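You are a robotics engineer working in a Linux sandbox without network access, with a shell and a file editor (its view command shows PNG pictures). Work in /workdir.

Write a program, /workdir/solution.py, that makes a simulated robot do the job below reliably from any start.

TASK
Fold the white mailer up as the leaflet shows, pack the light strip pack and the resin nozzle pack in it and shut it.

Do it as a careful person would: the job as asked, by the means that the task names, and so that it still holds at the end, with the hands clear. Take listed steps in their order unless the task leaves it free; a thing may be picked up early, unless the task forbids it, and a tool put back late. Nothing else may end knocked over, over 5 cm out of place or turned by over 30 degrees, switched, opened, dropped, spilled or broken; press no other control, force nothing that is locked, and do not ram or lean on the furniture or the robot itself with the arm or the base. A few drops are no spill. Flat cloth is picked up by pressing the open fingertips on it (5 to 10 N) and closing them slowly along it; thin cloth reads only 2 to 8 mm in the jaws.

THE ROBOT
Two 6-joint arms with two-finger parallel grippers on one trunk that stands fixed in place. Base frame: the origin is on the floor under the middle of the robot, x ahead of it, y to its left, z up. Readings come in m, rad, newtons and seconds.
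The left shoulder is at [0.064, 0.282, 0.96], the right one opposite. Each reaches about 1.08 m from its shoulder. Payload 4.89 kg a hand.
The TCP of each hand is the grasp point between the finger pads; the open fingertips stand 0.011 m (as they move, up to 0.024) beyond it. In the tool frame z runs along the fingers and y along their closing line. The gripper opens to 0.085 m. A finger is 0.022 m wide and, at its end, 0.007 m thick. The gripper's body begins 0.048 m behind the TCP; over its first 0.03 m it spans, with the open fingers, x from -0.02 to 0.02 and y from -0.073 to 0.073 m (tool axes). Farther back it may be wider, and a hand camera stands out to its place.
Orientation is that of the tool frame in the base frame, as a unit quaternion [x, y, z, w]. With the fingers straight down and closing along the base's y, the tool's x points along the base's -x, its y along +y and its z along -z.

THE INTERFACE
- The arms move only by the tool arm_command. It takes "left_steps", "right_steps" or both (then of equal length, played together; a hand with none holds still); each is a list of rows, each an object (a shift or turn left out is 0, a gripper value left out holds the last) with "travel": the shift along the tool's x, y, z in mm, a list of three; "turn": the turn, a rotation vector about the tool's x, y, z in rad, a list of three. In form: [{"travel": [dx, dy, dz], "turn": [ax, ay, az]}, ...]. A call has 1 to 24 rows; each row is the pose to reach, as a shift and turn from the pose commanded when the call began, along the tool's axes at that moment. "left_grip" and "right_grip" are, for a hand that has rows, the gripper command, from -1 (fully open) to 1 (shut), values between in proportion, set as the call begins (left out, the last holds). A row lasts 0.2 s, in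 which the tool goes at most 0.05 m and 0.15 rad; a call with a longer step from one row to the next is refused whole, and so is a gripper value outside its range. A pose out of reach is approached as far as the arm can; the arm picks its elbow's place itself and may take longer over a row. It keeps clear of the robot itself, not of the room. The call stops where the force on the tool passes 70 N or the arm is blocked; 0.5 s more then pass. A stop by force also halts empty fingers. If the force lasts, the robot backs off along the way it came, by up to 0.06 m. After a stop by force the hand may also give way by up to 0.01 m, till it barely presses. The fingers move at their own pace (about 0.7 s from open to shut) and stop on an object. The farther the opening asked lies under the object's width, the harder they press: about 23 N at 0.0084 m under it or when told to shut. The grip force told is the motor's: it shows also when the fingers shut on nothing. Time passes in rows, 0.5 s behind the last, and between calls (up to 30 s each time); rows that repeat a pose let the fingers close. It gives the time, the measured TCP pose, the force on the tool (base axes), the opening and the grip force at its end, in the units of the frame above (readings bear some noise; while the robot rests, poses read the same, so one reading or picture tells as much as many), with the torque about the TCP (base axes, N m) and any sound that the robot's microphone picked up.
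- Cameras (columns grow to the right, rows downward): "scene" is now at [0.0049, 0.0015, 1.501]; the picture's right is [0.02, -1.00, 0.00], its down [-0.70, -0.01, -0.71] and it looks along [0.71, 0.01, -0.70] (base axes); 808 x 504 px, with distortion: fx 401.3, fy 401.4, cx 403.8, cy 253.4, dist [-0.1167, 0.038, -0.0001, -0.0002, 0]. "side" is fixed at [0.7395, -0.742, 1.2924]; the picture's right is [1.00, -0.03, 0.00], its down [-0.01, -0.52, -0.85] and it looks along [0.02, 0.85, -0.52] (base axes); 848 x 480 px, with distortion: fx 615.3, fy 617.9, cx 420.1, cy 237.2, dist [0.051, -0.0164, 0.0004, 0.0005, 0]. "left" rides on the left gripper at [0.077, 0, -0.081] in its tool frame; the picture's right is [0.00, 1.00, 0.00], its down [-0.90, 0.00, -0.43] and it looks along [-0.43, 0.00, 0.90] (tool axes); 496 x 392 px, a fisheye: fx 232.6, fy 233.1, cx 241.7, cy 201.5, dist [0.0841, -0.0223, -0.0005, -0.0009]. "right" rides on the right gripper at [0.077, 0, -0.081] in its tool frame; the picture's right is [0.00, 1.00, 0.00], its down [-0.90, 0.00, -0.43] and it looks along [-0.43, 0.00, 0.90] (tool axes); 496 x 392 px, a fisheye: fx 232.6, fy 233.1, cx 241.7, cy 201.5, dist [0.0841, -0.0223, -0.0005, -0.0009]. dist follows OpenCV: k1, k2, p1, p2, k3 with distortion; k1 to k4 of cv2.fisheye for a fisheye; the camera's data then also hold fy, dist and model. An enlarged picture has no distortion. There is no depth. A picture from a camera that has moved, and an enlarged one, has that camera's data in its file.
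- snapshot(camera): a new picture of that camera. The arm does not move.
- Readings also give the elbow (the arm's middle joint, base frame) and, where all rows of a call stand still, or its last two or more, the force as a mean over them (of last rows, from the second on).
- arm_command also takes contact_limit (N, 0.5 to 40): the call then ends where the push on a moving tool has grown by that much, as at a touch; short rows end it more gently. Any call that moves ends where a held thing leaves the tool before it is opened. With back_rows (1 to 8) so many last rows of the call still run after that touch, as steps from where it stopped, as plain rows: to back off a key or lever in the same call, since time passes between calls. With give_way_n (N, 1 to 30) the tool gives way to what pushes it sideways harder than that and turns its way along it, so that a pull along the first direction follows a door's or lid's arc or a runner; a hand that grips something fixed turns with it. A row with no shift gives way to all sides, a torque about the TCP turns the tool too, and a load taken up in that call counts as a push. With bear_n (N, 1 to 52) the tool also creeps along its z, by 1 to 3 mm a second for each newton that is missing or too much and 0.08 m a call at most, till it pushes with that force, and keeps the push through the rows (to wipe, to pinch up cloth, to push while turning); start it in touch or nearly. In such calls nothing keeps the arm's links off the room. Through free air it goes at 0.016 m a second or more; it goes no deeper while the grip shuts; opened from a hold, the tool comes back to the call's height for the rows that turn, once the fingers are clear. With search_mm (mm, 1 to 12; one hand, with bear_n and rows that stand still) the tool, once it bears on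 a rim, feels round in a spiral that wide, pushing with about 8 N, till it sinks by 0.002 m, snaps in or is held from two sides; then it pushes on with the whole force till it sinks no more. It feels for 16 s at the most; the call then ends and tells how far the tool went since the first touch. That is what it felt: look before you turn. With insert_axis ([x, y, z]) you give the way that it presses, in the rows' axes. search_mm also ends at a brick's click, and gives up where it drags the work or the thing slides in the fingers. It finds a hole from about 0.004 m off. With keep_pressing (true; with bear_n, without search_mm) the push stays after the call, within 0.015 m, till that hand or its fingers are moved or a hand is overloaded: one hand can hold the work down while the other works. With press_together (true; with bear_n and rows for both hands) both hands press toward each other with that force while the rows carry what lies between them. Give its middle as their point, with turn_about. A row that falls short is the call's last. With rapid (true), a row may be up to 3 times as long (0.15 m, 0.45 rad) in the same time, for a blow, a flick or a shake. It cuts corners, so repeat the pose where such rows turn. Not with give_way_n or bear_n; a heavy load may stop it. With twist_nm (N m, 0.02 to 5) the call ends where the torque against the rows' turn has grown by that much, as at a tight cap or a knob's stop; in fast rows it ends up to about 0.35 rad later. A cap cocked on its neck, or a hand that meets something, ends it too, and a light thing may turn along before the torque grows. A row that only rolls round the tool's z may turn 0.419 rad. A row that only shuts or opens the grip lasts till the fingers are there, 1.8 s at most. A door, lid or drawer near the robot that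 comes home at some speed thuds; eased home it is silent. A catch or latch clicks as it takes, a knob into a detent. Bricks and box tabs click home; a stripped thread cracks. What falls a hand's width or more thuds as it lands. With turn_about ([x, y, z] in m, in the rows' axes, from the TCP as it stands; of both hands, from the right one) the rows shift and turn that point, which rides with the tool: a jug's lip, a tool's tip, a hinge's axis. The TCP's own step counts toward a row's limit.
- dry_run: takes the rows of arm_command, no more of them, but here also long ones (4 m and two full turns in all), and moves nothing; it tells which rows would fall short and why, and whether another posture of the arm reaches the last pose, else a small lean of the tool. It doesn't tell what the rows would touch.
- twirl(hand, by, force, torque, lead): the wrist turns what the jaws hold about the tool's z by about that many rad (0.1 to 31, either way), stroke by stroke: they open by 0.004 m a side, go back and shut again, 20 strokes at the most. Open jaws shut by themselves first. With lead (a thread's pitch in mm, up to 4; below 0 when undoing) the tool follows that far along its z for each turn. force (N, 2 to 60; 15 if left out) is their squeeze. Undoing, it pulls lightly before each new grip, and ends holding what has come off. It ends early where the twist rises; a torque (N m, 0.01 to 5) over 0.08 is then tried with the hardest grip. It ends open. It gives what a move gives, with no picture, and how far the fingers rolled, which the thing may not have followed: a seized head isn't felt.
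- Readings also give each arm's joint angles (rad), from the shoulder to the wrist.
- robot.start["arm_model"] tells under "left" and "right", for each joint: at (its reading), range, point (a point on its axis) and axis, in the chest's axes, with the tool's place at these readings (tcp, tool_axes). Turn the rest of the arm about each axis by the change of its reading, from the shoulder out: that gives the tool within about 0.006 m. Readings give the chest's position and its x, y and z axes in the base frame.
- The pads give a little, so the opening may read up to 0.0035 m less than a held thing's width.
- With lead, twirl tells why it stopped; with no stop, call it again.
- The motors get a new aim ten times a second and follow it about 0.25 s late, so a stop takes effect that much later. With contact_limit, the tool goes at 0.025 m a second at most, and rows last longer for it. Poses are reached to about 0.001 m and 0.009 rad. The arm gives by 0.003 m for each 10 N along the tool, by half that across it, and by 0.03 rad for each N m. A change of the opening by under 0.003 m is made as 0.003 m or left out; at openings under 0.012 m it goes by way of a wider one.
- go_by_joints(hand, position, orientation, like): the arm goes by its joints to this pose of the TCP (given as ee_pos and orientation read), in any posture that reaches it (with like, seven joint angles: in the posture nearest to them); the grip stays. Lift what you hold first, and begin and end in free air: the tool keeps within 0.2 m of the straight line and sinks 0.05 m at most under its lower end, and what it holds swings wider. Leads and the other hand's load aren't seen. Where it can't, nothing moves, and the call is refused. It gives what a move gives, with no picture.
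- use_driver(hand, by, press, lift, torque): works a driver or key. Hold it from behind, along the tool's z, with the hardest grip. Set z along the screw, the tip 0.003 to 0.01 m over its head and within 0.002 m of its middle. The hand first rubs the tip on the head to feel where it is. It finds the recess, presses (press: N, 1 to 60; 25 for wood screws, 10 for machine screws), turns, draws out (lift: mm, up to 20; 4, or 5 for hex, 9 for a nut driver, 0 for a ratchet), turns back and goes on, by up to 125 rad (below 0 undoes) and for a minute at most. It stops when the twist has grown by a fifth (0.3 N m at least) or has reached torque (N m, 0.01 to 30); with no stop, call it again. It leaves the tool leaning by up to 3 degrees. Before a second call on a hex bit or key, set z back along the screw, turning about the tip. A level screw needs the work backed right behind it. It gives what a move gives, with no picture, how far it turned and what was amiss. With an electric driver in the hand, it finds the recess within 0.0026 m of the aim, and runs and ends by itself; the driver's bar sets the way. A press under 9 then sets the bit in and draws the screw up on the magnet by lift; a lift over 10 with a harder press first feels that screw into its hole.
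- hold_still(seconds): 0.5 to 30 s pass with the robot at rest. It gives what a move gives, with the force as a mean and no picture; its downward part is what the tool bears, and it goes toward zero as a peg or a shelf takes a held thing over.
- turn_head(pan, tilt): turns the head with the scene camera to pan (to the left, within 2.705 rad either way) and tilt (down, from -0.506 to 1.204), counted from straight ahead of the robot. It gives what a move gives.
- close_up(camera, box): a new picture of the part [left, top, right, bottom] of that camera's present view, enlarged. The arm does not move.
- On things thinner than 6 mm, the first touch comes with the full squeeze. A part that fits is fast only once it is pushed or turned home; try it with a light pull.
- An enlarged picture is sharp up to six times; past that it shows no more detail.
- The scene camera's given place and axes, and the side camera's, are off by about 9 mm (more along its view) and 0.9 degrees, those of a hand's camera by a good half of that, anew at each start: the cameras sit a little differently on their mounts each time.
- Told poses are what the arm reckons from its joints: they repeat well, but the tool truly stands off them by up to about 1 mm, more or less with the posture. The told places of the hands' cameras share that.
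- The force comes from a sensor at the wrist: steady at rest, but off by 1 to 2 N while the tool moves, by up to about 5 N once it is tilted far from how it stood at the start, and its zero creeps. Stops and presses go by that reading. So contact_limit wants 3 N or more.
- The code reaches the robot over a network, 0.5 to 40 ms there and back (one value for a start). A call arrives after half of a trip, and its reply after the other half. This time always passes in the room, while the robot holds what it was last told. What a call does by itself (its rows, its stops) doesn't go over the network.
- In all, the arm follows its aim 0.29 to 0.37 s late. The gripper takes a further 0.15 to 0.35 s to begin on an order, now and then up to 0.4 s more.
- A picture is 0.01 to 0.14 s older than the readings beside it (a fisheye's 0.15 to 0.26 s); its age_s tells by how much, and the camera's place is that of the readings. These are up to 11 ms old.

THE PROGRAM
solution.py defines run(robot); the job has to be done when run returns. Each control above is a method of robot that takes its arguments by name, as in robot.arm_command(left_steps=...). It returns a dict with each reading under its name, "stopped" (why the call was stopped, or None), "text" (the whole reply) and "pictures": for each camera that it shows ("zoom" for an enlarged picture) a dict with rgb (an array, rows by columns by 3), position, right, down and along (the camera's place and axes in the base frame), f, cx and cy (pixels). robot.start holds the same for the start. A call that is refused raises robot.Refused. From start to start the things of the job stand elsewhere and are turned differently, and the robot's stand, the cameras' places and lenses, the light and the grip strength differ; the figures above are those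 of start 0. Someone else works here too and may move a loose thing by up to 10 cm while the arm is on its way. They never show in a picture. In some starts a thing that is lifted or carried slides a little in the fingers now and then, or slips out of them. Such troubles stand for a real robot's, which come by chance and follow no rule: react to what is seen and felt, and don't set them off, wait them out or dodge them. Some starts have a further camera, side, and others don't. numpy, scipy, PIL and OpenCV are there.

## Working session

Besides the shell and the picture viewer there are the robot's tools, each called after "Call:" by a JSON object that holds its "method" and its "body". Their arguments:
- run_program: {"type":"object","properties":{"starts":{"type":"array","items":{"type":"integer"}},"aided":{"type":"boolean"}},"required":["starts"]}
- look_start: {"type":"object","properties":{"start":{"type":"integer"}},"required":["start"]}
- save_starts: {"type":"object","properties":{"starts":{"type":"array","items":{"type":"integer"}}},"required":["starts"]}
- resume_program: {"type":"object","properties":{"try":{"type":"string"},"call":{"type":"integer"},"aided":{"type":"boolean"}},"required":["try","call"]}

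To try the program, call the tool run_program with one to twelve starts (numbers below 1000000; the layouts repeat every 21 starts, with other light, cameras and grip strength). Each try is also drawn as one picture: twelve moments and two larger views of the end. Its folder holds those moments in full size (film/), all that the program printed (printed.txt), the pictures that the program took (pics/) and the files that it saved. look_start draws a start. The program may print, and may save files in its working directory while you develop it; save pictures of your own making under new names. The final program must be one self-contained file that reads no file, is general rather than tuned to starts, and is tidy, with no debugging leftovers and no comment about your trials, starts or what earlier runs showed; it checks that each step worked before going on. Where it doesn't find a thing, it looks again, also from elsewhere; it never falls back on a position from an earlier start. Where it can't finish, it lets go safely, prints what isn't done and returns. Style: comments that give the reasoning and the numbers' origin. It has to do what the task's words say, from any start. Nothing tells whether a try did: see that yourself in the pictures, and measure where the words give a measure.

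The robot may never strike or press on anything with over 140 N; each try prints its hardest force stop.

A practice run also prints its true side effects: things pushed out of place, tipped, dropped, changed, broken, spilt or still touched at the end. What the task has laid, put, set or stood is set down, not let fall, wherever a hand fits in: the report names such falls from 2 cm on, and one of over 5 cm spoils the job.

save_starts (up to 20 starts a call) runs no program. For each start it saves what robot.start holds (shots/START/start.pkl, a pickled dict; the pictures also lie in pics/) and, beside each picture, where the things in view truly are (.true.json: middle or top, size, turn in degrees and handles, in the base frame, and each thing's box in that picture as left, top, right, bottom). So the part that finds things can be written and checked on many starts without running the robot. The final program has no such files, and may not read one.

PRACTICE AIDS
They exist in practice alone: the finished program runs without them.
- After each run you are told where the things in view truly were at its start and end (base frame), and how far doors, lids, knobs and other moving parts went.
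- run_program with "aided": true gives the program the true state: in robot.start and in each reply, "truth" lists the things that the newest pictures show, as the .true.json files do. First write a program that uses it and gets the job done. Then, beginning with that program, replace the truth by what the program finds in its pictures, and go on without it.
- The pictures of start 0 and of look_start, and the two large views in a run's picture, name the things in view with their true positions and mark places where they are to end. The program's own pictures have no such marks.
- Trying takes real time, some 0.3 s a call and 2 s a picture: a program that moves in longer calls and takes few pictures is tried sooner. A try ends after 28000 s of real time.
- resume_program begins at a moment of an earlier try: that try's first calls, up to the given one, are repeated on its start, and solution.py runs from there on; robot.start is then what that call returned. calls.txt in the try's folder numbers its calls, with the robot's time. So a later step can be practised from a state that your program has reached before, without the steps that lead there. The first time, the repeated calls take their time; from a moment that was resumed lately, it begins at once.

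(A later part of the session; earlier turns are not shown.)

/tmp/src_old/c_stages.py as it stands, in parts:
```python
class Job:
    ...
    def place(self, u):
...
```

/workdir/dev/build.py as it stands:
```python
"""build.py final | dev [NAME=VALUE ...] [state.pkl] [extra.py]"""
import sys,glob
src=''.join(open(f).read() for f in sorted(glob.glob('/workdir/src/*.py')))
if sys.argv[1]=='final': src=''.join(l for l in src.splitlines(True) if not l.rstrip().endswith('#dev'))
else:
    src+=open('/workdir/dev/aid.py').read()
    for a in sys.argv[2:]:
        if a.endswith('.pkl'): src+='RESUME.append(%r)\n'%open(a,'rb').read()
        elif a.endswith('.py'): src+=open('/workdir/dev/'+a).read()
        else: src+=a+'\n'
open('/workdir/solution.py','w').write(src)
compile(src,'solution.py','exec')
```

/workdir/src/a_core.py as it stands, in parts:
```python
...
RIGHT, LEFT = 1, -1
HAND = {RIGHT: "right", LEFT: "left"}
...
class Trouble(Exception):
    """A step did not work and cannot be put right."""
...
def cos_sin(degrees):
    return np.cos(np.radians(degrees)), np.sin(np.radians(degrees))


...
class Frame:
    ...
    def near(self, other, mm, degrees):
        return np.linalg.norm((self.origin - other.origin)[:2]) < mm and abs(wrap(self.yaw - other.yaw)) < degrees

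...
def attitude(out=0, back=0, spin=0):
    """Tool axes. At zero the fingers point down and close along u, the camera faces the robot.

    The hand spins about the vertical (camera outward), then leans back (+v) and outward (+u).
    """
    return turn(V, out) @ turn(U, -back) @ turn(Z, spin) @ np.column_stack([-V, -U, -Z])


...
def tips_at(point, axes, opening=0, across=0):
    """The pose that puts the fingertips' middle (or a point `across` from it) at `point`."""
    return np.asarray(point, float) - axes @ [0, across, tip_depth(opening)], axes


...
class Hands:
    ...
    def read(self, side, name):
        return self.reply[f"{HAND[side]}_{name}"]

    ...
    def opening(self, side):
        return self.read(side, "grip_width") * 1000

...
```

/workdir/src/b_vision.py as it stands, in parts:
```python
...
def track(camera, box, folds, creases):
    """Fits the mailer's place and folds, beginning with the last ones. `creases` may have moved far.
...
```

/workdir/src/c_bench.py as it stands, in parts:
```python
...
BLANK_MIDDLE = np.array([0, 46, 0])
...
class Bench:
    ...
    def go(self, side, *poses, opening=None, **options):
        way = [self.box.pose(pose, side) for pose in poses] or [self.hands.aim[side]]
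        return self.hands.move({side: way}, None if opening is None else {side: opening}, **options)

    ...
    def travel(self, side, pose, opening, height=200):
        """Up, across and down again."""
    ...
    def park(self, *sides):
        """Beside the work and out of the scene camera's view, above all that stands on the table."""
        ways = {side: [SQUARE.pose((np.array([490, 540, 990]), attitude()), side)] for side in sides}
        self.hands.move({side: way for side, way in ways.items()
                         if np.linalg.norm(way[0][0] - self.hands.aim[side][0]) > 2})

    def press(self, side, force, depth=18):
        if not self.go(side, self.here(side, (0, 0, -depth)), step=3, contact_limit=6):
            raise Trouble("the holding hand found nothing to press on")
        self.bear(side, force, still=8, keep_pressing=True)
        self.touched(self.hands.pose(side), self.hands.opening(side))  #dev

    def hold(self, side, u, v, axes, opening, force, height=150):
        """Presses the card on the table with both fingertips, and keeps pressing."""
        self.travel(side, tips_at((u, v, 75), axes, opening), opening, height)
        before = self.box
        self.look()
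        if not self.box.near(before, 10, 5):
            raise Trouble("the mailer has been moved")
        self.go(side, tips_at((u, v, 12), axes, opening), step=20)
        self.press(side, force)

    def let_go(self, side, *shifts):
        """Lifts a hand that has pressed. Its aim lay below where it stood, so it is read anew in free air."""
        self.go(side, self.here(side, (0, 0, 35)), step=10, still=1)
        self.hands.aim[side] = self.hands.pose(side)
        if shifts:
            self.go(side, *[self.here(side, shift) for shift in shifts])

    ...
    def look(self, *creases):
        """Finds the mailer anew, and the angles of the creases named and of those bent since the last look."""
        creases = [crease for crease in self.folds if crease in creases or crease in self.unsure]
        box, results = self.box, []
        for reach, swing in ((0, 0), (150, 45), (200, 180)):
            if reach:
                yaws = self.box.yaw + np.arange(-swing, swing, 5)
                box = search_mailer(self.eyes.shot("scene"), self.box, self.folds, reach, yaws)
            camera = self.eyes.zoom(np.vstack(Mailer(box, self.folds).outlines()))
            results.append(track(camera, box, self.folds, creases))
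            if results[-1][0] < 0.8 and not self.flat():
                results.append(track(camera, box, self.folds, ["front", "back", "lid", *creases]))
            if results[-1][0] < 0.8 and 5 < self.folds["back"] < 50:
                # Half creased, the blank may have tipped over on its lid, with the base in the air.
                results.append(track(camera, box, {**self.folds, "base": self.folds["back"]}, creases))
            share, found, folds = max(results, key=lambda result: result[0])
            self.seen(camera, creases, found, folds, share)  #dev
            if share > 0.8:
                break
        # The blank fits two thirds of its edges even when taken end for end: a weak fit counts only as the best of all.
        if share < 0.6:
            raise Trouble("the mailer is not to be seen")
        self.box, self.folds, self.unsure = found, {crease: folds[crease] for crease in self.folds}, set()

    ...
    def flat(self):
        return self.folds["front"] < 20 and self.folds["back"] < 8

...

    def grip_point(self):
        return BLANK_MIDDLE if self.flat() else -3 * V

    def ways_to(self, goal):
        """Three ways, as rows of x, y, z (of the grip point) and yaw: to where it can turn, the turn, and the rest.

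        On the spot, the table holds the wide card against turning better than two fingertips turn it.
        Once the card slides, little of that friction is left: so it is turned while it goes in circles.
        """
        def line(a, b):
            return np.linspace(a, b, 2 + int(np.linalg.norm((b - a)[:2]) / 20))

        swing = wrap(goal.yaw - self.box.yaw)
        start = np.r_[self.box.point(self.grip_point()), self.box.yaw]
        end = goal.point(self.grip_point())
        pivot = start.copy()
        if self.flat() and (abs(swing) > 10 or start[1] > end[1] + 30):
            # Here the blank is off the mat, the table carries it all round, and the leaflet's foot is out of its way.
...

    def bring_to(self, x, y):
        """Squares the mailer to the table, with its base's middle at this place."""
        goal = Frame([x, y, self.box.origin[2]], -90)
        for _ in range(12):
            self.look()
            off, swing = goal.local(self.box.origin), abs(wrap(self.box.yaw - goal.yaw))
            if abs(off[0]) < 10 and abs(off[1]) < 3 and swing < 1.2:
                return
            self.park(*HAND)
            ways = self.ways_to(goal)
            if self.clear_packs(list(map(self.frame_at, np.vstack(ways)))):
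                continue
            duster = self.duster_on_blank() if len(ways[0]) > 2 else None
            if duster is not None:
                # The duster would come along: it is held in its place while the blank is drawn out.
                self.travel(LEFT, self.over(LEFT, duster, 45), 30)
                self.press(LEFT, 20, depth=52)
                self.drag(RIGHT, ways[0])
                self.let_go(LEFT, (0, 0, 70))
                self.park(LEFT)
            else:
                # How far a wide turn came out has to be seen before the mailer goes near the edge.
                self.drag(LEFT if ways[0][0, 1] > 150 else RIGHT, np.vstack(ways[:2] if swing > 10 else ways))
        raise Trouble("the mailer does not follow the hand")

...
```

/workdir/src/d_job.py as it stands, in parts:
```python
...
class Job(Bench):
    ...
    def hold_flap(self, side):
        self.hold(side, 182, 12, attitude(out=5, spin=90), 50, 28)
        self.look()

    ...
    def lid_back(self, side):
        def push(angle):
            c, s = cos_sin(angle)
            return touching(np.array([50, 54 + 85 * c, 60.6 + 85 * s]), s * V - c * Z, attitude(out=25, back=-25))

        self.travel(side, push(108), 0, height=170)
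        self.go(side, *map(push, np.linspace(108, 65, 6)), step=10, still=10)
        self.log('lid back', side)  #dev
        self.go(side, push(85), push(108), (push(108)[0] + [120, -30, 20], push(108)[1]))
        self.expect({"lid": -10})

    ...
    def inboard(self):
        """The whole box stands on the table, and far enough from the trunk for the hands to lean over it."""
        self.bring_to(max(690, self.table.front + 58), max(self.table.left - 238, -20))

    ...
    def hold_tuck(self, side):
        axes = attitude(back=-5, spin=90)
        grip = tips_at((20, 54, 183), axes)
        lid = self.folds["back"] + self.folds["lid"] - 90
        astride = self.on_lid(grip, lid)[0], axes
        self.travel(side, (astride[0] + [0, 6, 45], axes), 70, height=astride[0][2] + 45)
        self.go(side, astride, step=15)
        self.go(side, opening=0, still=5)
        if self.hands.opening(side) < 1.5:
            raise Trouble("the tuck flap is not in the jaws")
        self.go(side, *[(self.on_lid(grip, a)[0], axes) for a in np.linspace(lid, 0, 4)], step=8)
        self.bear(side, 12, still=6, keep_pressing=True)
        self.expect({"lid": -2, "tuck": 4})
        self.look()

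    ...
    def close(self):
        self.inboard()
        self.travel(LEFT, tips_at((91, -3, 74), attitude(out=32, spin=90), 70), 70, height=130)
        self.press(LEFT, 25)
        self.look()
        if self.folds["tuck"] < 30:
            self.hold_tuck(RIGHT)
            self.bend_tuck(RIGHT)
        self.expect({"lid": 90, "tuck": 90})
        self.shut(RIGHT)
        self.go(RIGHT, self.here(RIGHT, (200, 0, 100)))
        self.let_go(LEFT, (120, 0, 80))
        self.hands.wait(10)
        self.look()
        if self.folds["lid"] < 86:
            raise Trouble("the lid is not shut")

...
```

View /workdir/start0/pics/000_scene.png

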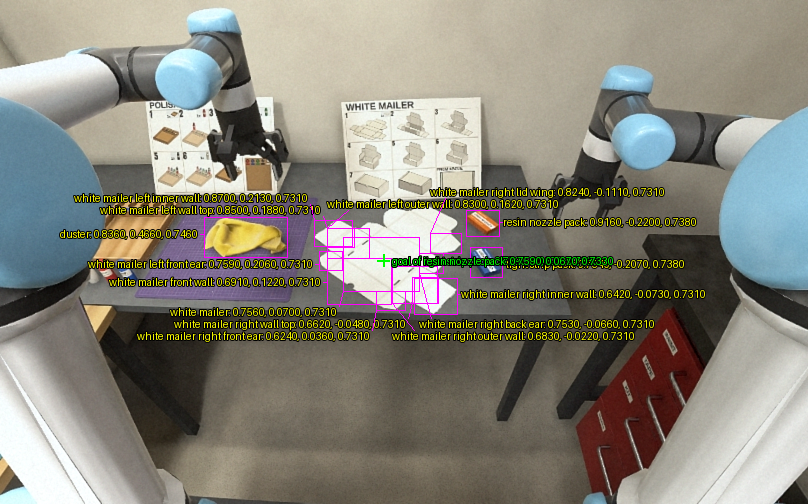

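View /workdir/runs/055_start17/film.png

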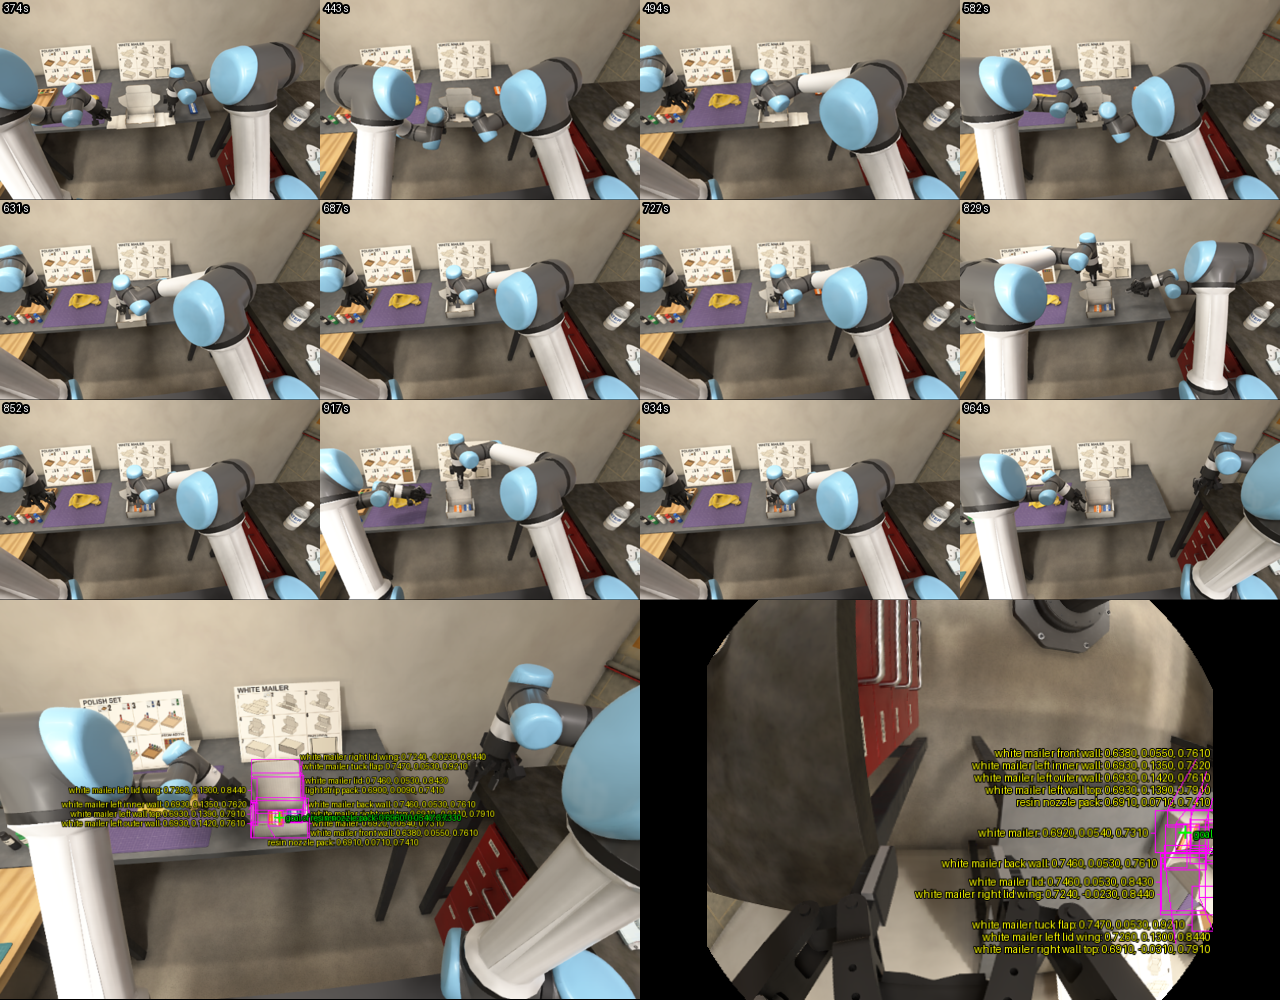

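```bash
cd /workdir && cat dev/vlib.py dev/geo.py dev/reg.py dev/x4.py dev/xfix.py; ls pics | head; ls pics | wc -l
```

```text
import sys,glob,pickle,json,time,numpy as np,cv2
sys.path.insert(0,'/workdir/dev')
exec(''.join(open(f).read() for f in sorted(glob.glob('/workdir/src/*.py'))))
np.set_printoptions(precision=2,suppress=True,linewidth=200)
def overlay(cam,m,k=1.0,reach=2):
    im=cv2.resize(cam.picture['rgb'][...,::-1],None,fx=k,fy=k,interpolation=cv2.INTER_CUBIC).copy()
    sh,f,px,st=m.edges(cam); off,s=find_steps(cam,px[sh],st[sh],reach)
    for p,q in zip(px[sh],s): cv2.circle(im,tuple(int(v) for v in np.round(((p+0.5)*k-0.5)*8)),10,(0,200,0) if q>0.5 else (0,0,255),-1,cv2.LINE_AA,3)
    return im
def true_frame(T):
    # averages all flat panel centres for finer resolution
    m=[t for t in T if t['name']=='white mailer'][0]; c=np.array(m['centre'])*1000
    loc={'inner wall':(183.0,0),'wall top':(150.6,0),'outer wall':(117.6,0)}
    P=[(0,0)];Q=[c[:2]]
    for t in T:
        n=t['name'].replace('white mailer ','')
        if abs(t.get('now',9))>2: continue
        p={'front wall':(0,-83.6),'back wall':(0,83.6),'lid':(0,165.35),'tuck flap':(0,243.9)}.get(n)
        for k,v in loc.items():
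            if n.endswith(k): p=(v[0]*(1 if n.startswith('right') else -1),0)
        if p: P.append(p);Q.append(np.array(t['centre'][:2])*1000)
    P=np.array(P,float)@[1,1j];Q=np.array(Q)@[1,1j]
    if len(P)<3: return Frame([*c[:2],730],m['yaw'])
    r=((Q-Q.mean())*(P-P.mean()).conj()).sum(); r/=abs(r); o=Q.mean()-r*P.mean()
    return Frame([o.real,o.imag,730],np.degrees(np.angle(r)))
def stream(r):
    f=open(f'/workdir/runs/{r}/data.pkl','rb'); out=[]
    while True:
        try: out.append(pickle.load(f))
        except EOFError: return out
def fat(p):
    p=dict(p); p['rgb']=cv2.imdecode(p['rgb'],1)
    if 'hands' in p: p['hands']=cv2.imdecode(p['hands'],0)
    return p
def pic(r,n):
    p=json.load(open(f'/workdir/runs/{r}/pics/{n}.json')); p['rgb']=cv2.imread(f'/workdir/runs/{r}/pics/{n}.png')[...,::-1].copy(); return p
import numpy as np, cv2, pickle
from scipy.spatial.transform import Rotation as Rot
from scipy.spatial import ConvexHull, cKDTree
def _r(ax,a): return Rot.from_rotvec(np.asarray(ax,float)*a).as_matrix()
def mx(P): return [(-u,v) for u,v in P]
def my(P): return [(u,-v) for u,v in P]
def sym(P): return P+mx(P)[::-1]
EAR=[(84.8,57.2),(130.3,57.3),(134.2,61.3),(134.2,94.7),(109.3,109),(84.8,111.6)]
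WING=[(77.1,114.5),(88.7,118),(100.6,125.8),(114.5,141.6),(126.5,160),(126.5,193.2),(77.1,210.3)]
OUT=[(88.2,-54),(93,-55.4),(147.1,-55.4),(147.1,55.4),(93,55.4),(88.2,54)]
TOP=[(147.1,-51.5),(154.1,-51.5),(154.1,51.5),(147.1,51.5)]
INN=[(154.1,-51.5),(210.1,-48.2),(210.1,48.2),(154.1,51.5)]
PAN={'base':(None,None,None,[(-88.2,-54),(88.2,-54),(88.2,54),(-88.2,54)]),
 'front':('base',(0,-54),(-1,0),sym([(84.8,-54),(84.8,-113.2)])),
 'back':('base',(0,54),(1,0),sym([(84.8,54),(84.8,113.2)])),
 'lid':('back',(0,113.2),(1,0),sym([(77.1,113.2),(77.1,217.5)])),
 'tuck':('lid',(0,217.5),(1,0),sym([(72.2,217.5),(72.2,250),(66.3,264.4),(52,270.3)]))}
for s,n in ((1,'R'),(-1,'L')):
    f=(lambda P:P) if s>0 else mx
    PAN[n+'fe']=('front',(s*84.8,0),(0,-s),f(my(EAR))); PAN[n+'be']=('back',(s*84.8,0),(0,-s),f(EAR))
    PAN[n+'wing']=('lid',(s*77.1,0),(0,-s),f(WING)); PAN[n+'out']=('base',(s*88.2,0),(0,-s),f(OUT))
    PAN[n+'top']=(n+'out',(s*147.1,0),(0,-s),f(TOP)); PAN[n+'in']=(n+'top',(s*154.1,0),(0,-s),f(INN))
def frames(A):
    T={'base':(np.eye(3),np.array([0,0,1.4]))}
    for n,(par,p,ax,_) in PAN.items():
        if par is None: continue
        R,t=T[par]; Q=_r((*ax,0),np.radians(A.get(n,0))); p=np.array([*p,0.])
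        T[n]=(R@Q,t+R@(p-Q@p))
    return T
def poly_sdf(P,Q):
    P=np.asarray(P,float); a=P; b=np.roll(P,-1,0); e=b-a
    w=Q[:,None,:]-a; t=np.clip((w*e).sum(-1)/(e*e).sum(-1),0,1)
    d=np.linalg.norm(w-t[...,None]*e,axis=-1).min(1)
    cr=e[:,0]*w[...,1]-e[:,1]*w[...,0]
    return np.where((cr>=0).all(1)|(cr<=0).all(1),-d,d)
def panel_dist(n,T,X):
    R,t=T[n]; L=(X-t)@R; a=poly_sdf(PAN[n][3],L[:,:2]); b=np.abs(L[:,2])-1.4
    return np.hypot(np.maximum(a,0),np.maximum(b,0))+np.minimum(np.maximum(a,b),0)
def boxv(x,y,z): return np.array([(a,b,c) for a in x for b in y for c in z],float)
def prism(yz,hx): return np.array([(s*hx,y,z) for y,z in yz for s in (-1,1)],float)
def bar(a,b,r,hx): return prism([(p[0]+r*np.cos(t),p[1]+r*np.sin(t)) for p in (a,b) for t in np.arange(8)*np.pi/4],hx)
def tipz(w): return -77.5+np.sqrt(57.5**2-(w/2-5.6)**2)+44.3
def grip_parts(w):
    G={}; tz=tipz(w); h=w/2
    ang=np.arcsin((37-0)/57.5)-np.arcsin((h-5.6)/57.5)
    kn=np.array([30.6,-83.5])+31.8*np.array([np.cos(ang-0.13),np.sin(ang-0.13)])
    for s,n in ((1,'+'),(-1,'-')):
        m=np.array([1,s,1.])
        G['pad'+n]=boxv((-11,11),(h,h+6.5),(tz-37.5,tz))*m
        G['backing'+n]=prism([(h+6,tz-6),(h+10,tz-6),(h+12.5,tz-10),(h+12.5,tz-38),(h+6,tz-38)],7.5)*m
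        G['follower'+n]=bar((h+7.6,tz-44.3),(h+25.6,tz-50.8),6,14)*m
        G['link'+n]=bar((13.2,-77.5),(h+7.6,tz-44.3),6,17.5)*m
        G['coupler'+n]=bar(kn,(h+25.6,tz-50.8),6,15)*m
        G['driver'+n]=bar((30.6,-83.5),kn,7,6)*m
    G['palm']=prism([(-22,-48.5),(22,-48.5),(41,-78),(37,-100),(-37,-100),(-41,-78)],19.5)
    cyl=lambda r,z0,z1:np.array([(r*np.cos(t),r*np.sin(t),z) for t in np.arange(16)*np.pi/8 for z in (z0,z1)])
    G['body']=cyl(38,-98,-190)
    G['box']=boxv((-54,-31),(-14,14),(-120,-81))
    G['cam']=np.array([(x,y,z) for x,z in ((63,-92),(86,-82),(97,-105),(74,-116)) for y in (-13,13)],float)
    G['stalk']=np.array([(x,y,z) for x,z in ((36,-126),(36,-116),(72,-110),(70,-100)) for y in (-5,5)],float)
    return G
def surf(Vs,d):
    H=ConvexHull(Vs); out=[]
    for tri in H.simplices:
        a,b,c=Vs[tri]; n=int(max(np.linalg.norm(b-a),np.linalg.norm(c-a),np.linalg.norm(c-b))/d)+1
        out+=[a+(b-a)*i/n+(c-a)*j/n for i in range(n+1) for j in range(n+1-i)]
    out=np.array(out); _,i=np.unique(np.round(out/(d*0.6)),axis=0,return_index=True)
    return np.vstack([out[i],Vs])
_c={}
def grip_cloud(w):
    w=int(round(w))
    if w not in _c:
        G=grip_parts(w); P=[surf(v,2.5 if k[:3] in('pad','bac') else 4 if k!='body' else 8) for k,v in G.items()]
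        _c[w]=(np.vstack(P),np.concatenate([[k]*len(p) for k,p in zip(G,P)]))
    return _c[w]
def clear(p,R,w,A,lim=8,skip=()):
    """p: TCP in mailer frame mm. returns list of (dist,panel,part,point)"""
    C,N=grip_cloud(w); X=p+C@R.T; T=frames(A); out=[]
    for n in PAN:
        if n in skip: continue
        d=panel_dist(n,T,X); i=d.argmin()
        if d[i]<lim:
            out.append((round(d[i],1),n,str(N[i]),np.round(X[i]).astype(int).tolist()))
            m=~np.char.startswith(N,'pad')&~np.char.startswith(N,'backing')
            if not m[i]:
                j=np.where(m)[0][d[m].argmin()]
                if d[j]<lim: out.append((round(d[j],1),n,str(N[j]),np.round(X[j]).astype(int).tolist()))
    i=X[:,2].argmin()
    if X[i,2]<lim: out.append((round(X[i,2],1),'table',str(N[i]),[]))
    return [(float(a),*b) for a,*b in sorted(out)]
# ---- arms
AM=pickle.load(open('/workdir/shots/0/start.pkl','rb'))['arm_model']
JI=[0,1,3,4,5,6]
def fk(h,q):
    m=AM[h]; R=np.eye(3); t=np.array([0,0,0.96]); pts=[];axs=[]
    for k,j in enumerate(JI):
        p=np.array(m['point'][j]); a=np.array(m['axis'][j]); a=a/np.linalg.norm(a)
        pts.append(t+R@p); axs.append(R@a)
        Q=_r(a,q[k]-m['at'][j]); t=t+R@(p-Q@p); R=R@Q
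    return t+R@np.array(m['tcp']),R@np.array(m['tool_axes']).T,np.array(pts),np.array(axs)
def q0(h): return np.array(AM[h]['at'])[JI]
def ik(h,p,R,q=None):
    q=(q0(h) if q is None else q).copy()
    for it in range(200):
        P,Q,pts,axs=fk(h,q); e=np.r_[p-P,Rot.from_matrix(R@Q.T).as_rotvec()*0.3]
        if np.linalg.norm(e)<1e-4: break
        J=np.vstack([np.cross(axs,P-pts).T,axs.T*0.3]); dq=J.T@np.linalg.solve(J@J.T+1e-4*np.eye(6),e)
        q+=dq*min(1,0.2/np.abs(dq).max())
    rg=np.array(AM[h]['range'])[JI]
    return q,np.linalg.norm(e),np.minimum(q-rg[:,0],rg[:,1]-q).min()
def capsules(h,q):
    P,Q,p,a=fk(h,q); n=a[3]*np.sign(np.dot(p[4]-p[3],a[3])); z=Q[:,2]; w3=p[5]-z*0.1; f=(w3-p[4])/0.1
    return [(p[2],p[3],0.042),(p[3]-n*0.055,p[4]-n*0.06,0.042),(p[4]-f*0.058,p[4]+f*0.05,0.042),(w3-z*0.058,p[5]+z*0.04,0.042)]
def arm_cloud(h,q,w):
    P,Q,_,_=fk(h,q); C,N=grip_cloud(w); X=[P+C[::3]@Q.T/1000]; r=[np.zeros(len(X[0]))]
    for a,b,rr in capsules(h,q): X.append(np.linspace(a,b,25)); r.append(np.full(25,rr))
    return np.vstack(X),np.concatenate(r)
def hands_gap(ql,wl,qr,wr):
    A,ra=arm_cloud('left',ql,wl); B,rb=arm_cloud('right',qr,wr)
    from scipy.spatial.distance import cdist
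    return (cdist(A,B)-ra[:,None]-rb).min()*1000
def draw(A,hands,az=-30,el=30,sz=420,sc=1.0,ctr=(0,20,70)):
    az,el=np.radians([az,el]); d=np.array([np.sin(-az)*np.cos(el),np.cos(az)*np.cos(el),-np.sin(el)])
    r=np.cross(d,[0,0,1.]); r/=np.linalg.norm(r); dn=np.cross(d,r); M=np.array([r,dn,d])
    im=np.full((sz,sz,3),90,'u1'); zb=np.full((sz,sz),1e9); T=frames(A)
    def hull(Vs,col):
        H=ConvexHull(Vs); S=(Vs-ctr)@M.T*sc+[sz/2,sz/2,0]
        for tri,eq in zip(H.simplices,H.equations):
            if eq[:3]@d>-1e-3: continue
            t=S[tri]; m=np.zeros((sz,sz),'u1'); cv2.fillConvexPoly(m,np.round(t[:,:2]*16).astype('i4'),1,8,4)
            ys,xs=np.nonzero(m); n=M@eq[:3]; z=t[0,2]-(n[0]*(xs-t[0,0])+n[1]*(ys-t[0,1]))/n[2]; z=np.clip(z,t[:,2].min(),t[:,2].max())
            k=z<zb[ys,xs]; zb[ys[k],xs[k]]=z[k]; im[ys[k],xs[k]]=np.array(col)*(0.6+0.4*eq[:3]@np.array([0.3,-0.5,0.81]))
    for i,(n,v) in enumerate(PAN.items()):
        R,t=T[n]; hull(np.array([(a,b,c) for a,b in v[3] for c in (-1.4,1.4)])@R.T+t,(255,255-(i%3)*15,255-(i%4)*15))
    for (p,R,w),col in zip(hands,((90,140,255),(255,160,90))):
        for k,v in grip_parts(w).items(): hull(p+v@R.T,col)
    return im
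"""offline regression of track() on saved looks"""
exec(open('/workdir/dev/vlib.py').read())
SH={'front wall':'front','back wall':'back','lid':'lid','tuck flap':'tuck'}
for s_ in ('right ','left '):
    for a_,b_ in (('front ear','front ear'),('back ear','back ear'),('lid wing','wing'),('outer wall','wall'),('wall top','top'),('inner wall','inner')): SH[s_+a_]=s_+b_
rng=np.random.default_rng(0)
for run in sys.argv[2:]:
    out=[]; bad=[]; last=None
    for kind,d in stream(run):
        if kind!='look': continue
        key=(tuple(d['box'][0]),tuple(d['folds'].values()))
        if key==last: continue
        last=key
        cam=Camera(fat(d['pic']),d['error']); A=dict(d['folds']); T={SH[t['name'][13:]]:t['now'] for t in d['truth'] if 'now' in t and t['name'][13:] in SH}
        for k in A:
            if k not in d['creases'] and abs(A[k]-T.get(k,A[k]))>9: A[k]=T[k]
        sh,b,f=track(cam,Frame(*d['box']),A,d['creases'])
        err=' '.join(f'{k}:{f[k]:.0f}/{T[k]:.0f}' for k in d['creases'] if k in T and abs(f[k]-T[k])>4)
        out.append(f"{d['n']}:{sh:.2f}{' ['+err+']' if err else ''}")
        if sys.argv[1]=='shift':
            w=[]
            for i in range(4):
                a=rng.uniform(0,360); r=rng.uniform(15,100)
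                s2,b2,_=track(cam,Frame(b.origin+[*(r*np.array(cos_sin(a))),0],b.yaw+rng.uniform(-10,10)),f,[])
                if not b2.near(b,3,2): w.append(s2)
            if w: out[-1]+='(%.2f)'%max(w)
    print(run,' '.join(out))
def run(robot):
    p, job, H = setup(robot); side = LEFT
    true_box(job); fine(job, 'start', side)
    top = job.here(side)
    job.go(side, opening=9.0, still=8); fine(job, 'w 9', side)
    job.bear(side, 22, still=12, keep_pressing=True); fine(job, 'bear 22', side)
    for k in range(7):
        job.go(RIGHT, job.here(RIGHT, (0, 0, 3 if k < 3 else 1.5)), still=4); note('R', job.box.local(H.pose(RIGHT)[0]).round(1), H.force(RIGHT).round()); fine(job, 'holder up', side)
        if H.clicks: break
    if not H.clicks:
        job.unclamp(RIGHT); fine(job, 'holder off', side)
    if not H.clicks:
        job.bear(side, 35, still=12); fine(job, 'bear 35', side)
    fine(job, 'end', side)
_res0 = Bench.resumed
def _res1(self, steps):
    steps = _res0(self, steps)
    for k in ('right wing', 'left wing'):
        if 'wall' in steps[0][0]: self.folds[k] = 0.0
    return steps
Bench.resumed = _res1
a.png
leaf.png
rect.png
starts0.png
starts1.png
starts2.png
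tops.png
7
```

View /workdir/pics/leaf.png

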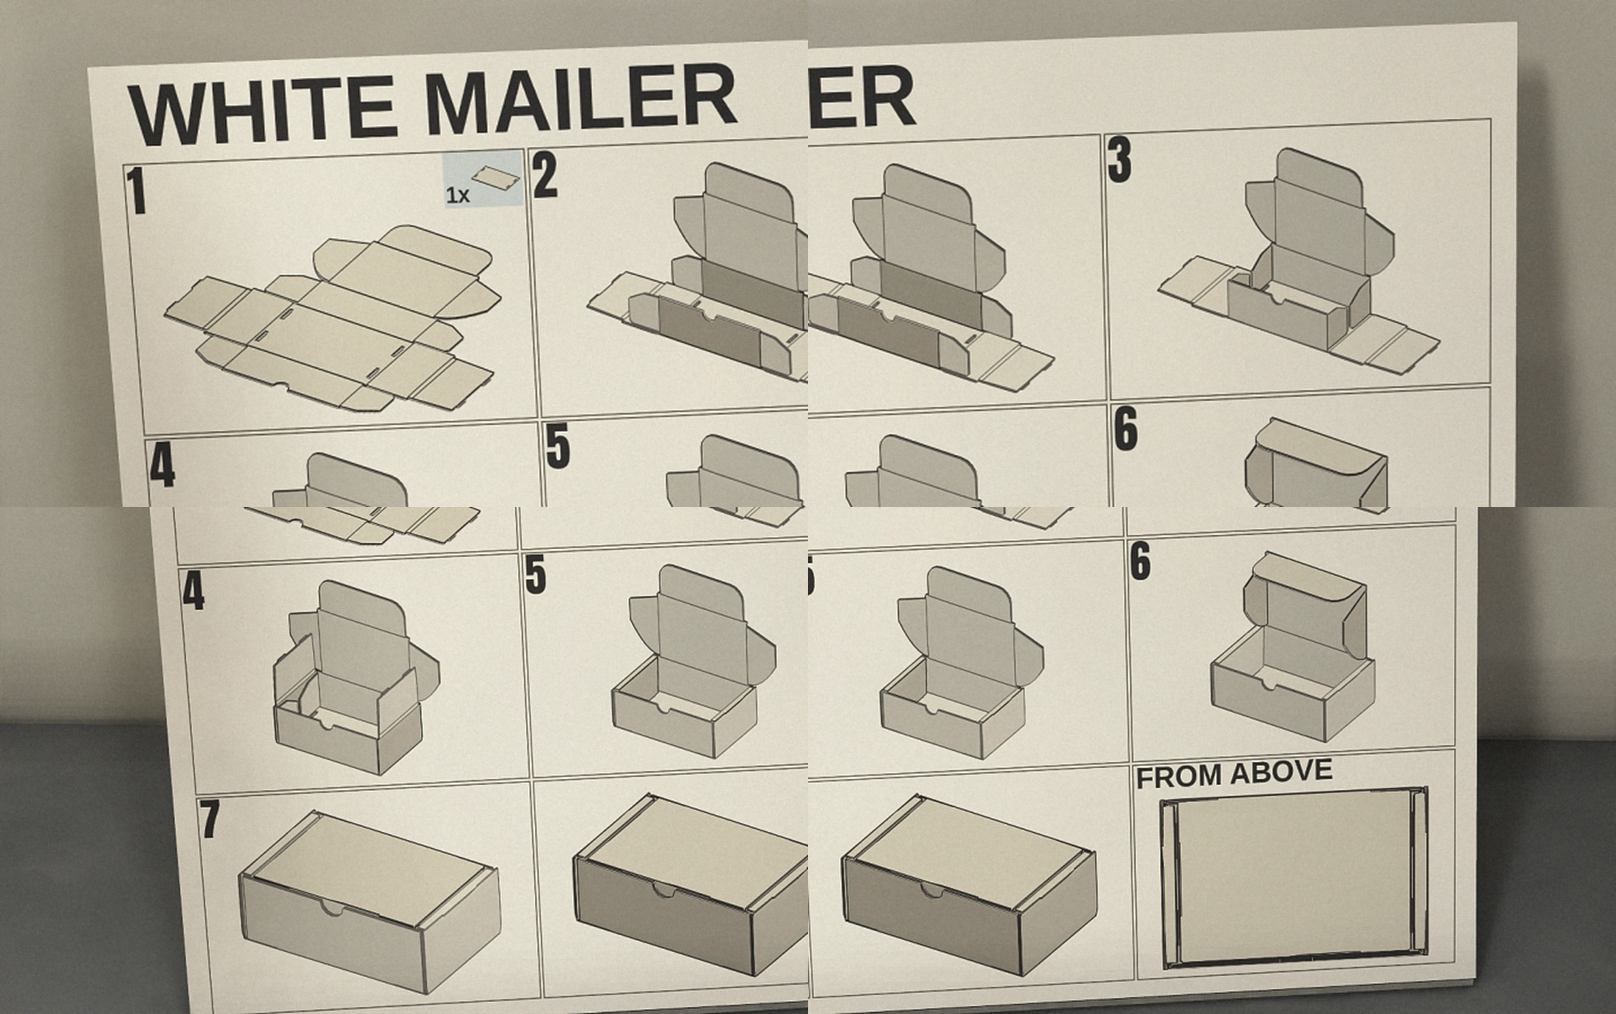

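```bash
cd /workdir && python3 - <<'EOF'
import re
p='src/c_bench.py'; s=open(p).read()
s=s.replace('''    def hold(self, side, u, v, axes, opening, force, height=150):
        """Presses the card on the table with both fingertips, and keeps pressing."""
        self.travel(side, tips_at((u, v, 75), axes, opening), opening, height)
        before = self.box
        self.look()
        if not self.box.near(before, 10, 5):
            raise Trouble("the mailer has been moved")
        self.go(side, tips_at((u, v, 12), axes, opening), step=20)
''','''    def approach(self, side, pose, opening, height):
        """Goes to a pose just short of the mailer, and sees to it that the mailer is still there."""
        self.travel(side, pose, opening, height)
        before = self.box
        self.look()
        if not self.box.near(before, 10, 5):
            raise Trouble("the mailer has been moved")

    def hold(self, side, u, v, axes, opening, force, height=150):
        """Presses the card on the table with both fingertips, and keeps pressing."""
        self.approach(side, tips_at((u, v, 75), axes, opening), opening, height)
        self.go(side, tips_at((u, v, 12), axes, opening), step=20)
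''')
s=s.replace('''        box, results = self.box, []
        for reach''','''        # Taken end for end, the flat blank still fits 70 % of its edges; a wrong place of the box fits 40 %.
        enough = 0.8 if self.flat() else 0.68
        box, results = self.box, []
        for reach''')
s=s.replace('''            if results[-1][0] < 0.8 and not self.flat():
                results.append(track(camera, box, self.folds, ["front", "back", "lid", *creases]))
''','')
s=s.replace('''            if share > 0.8:
                break
        # The blank fits two thirds of its edges even when taken end for end: a weak fit counts only as the best of all.
        if share < 0.6:''','''            if share > enough:
                break
        # A weaker fit counts only as the best of all three searches.
        if share < enough - 0.18:''')
s=s.replace('''    def grip_point(self):
        return BLANK_MIDDLE if self.flat() else -3 * V
''','''    def grip_point(self):
        return BLANK_MIDDLE if self.flat() else -3 * V

    def slide(self, goal):
        """The standing front wall is a handle: pinched by its middle, the box goes just where the hand goes."""
        c, s = cos_sin(self.folds["front"])
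        axes = attitude(back=self.folds["front"] - 90, spin=90)
        grip, above = (tips_at((0, -54 - height * c, 1.4 + height * s), axes) for height in (30, 95))
        self.approach(RIGHT, above, 30, 120)
        self.go(RIGHT, grip, step=15)
        self.pinch(RIGHT, "front wall")
        self.box = goal
        self.go(RIGHT, grip, step=12, still=2)
        self.go(RIGHT, opening=30, still=4)
        self.go(RIGHT, above, (above[0] + [120, 0, 50], axes), step=25)
        self.park(RIGHT)
''')
s=s.replace('''    def let_go(self, side, *shifts):''','''    def pinch(self, side, name):
        self.go(side, opening=0, still=5)
        if self.hands.opening(side) < 1.5:
            raise Trouble(f"the {name} is not in the jaws")

    def let_go(self, side, *shifts):''')
s=s.replace('''    def bring_to(self, x, y):
        """Squares the mailer to the table, with its base's middle at this place."""''','''    def bring_to(self, x, y, slack=(10, 3, 1.2)):
        """Squares the mailer to the table, with its base's middle at this place. `slack`: mm in u and v, degrees."""''')
s=s.replace('''            if abs(off[0]) < 10 and abs(off[1]) < 3 and swing < 1.2:
                return
            self.park(*HAND)
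''','''            if (np.abs([*off[:2], swing]) < slack).all():
                return
            self.park(*HAND)
            if self.folds["front"] > 60:
                self.slide(goal)
                continue
''')
open(p,'w').write(s)
p='src/d_job.py'; s=open(p).read()
s=s.replace('''max(self.table.left - 238, -20))''','''max(self.table.left - 238, -20), (25, 22, 8))''')
s=s.replace('''np.linspace(108, 65, 6)), step=10, still=10)''','''np.linspace(108, 53, 7)), step=10, still=10)''')
s=s.replace('''        self.press(LEFT, 25)
''','''        self.press(LEFT, 25, depth=26)
''')
s=s.replace('''        self.go(side, opening=0, still=5)
        if self.hands.opening(side) < 1.5:
            raise Trouble("the tuck flap is not in the jaws")
''','''        self.pinch(side, "tuck flap")
''')
s=s.replace('''        self.hold(side, 182, 12, attitude(out=5, spin=90), 50, 28)
        self.look()''','''        self.hold(side, 182, 12, attitude(out=5, spin=90), 50, 28)
        self.look("front", "back")''')
open(p,'w').write(s)
EOF
python3 dev/build.py dev runs/055_start17/state_484.pkl && grep -n "484" runs/055_start17/calls.txt | head -3; tail -3 runs/055_start17/calls.txt
```

```text
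242:242 484.3 s arm_command
484:484 921.1 s arm_command
505 961.5 s arm_command
506 963.5 s arm_command
507 963.6 s close_up
```

```bash
cd /workdir && python3 dev/build.py dev MAX_TROUBLES=2
```

```text
(no output)
```

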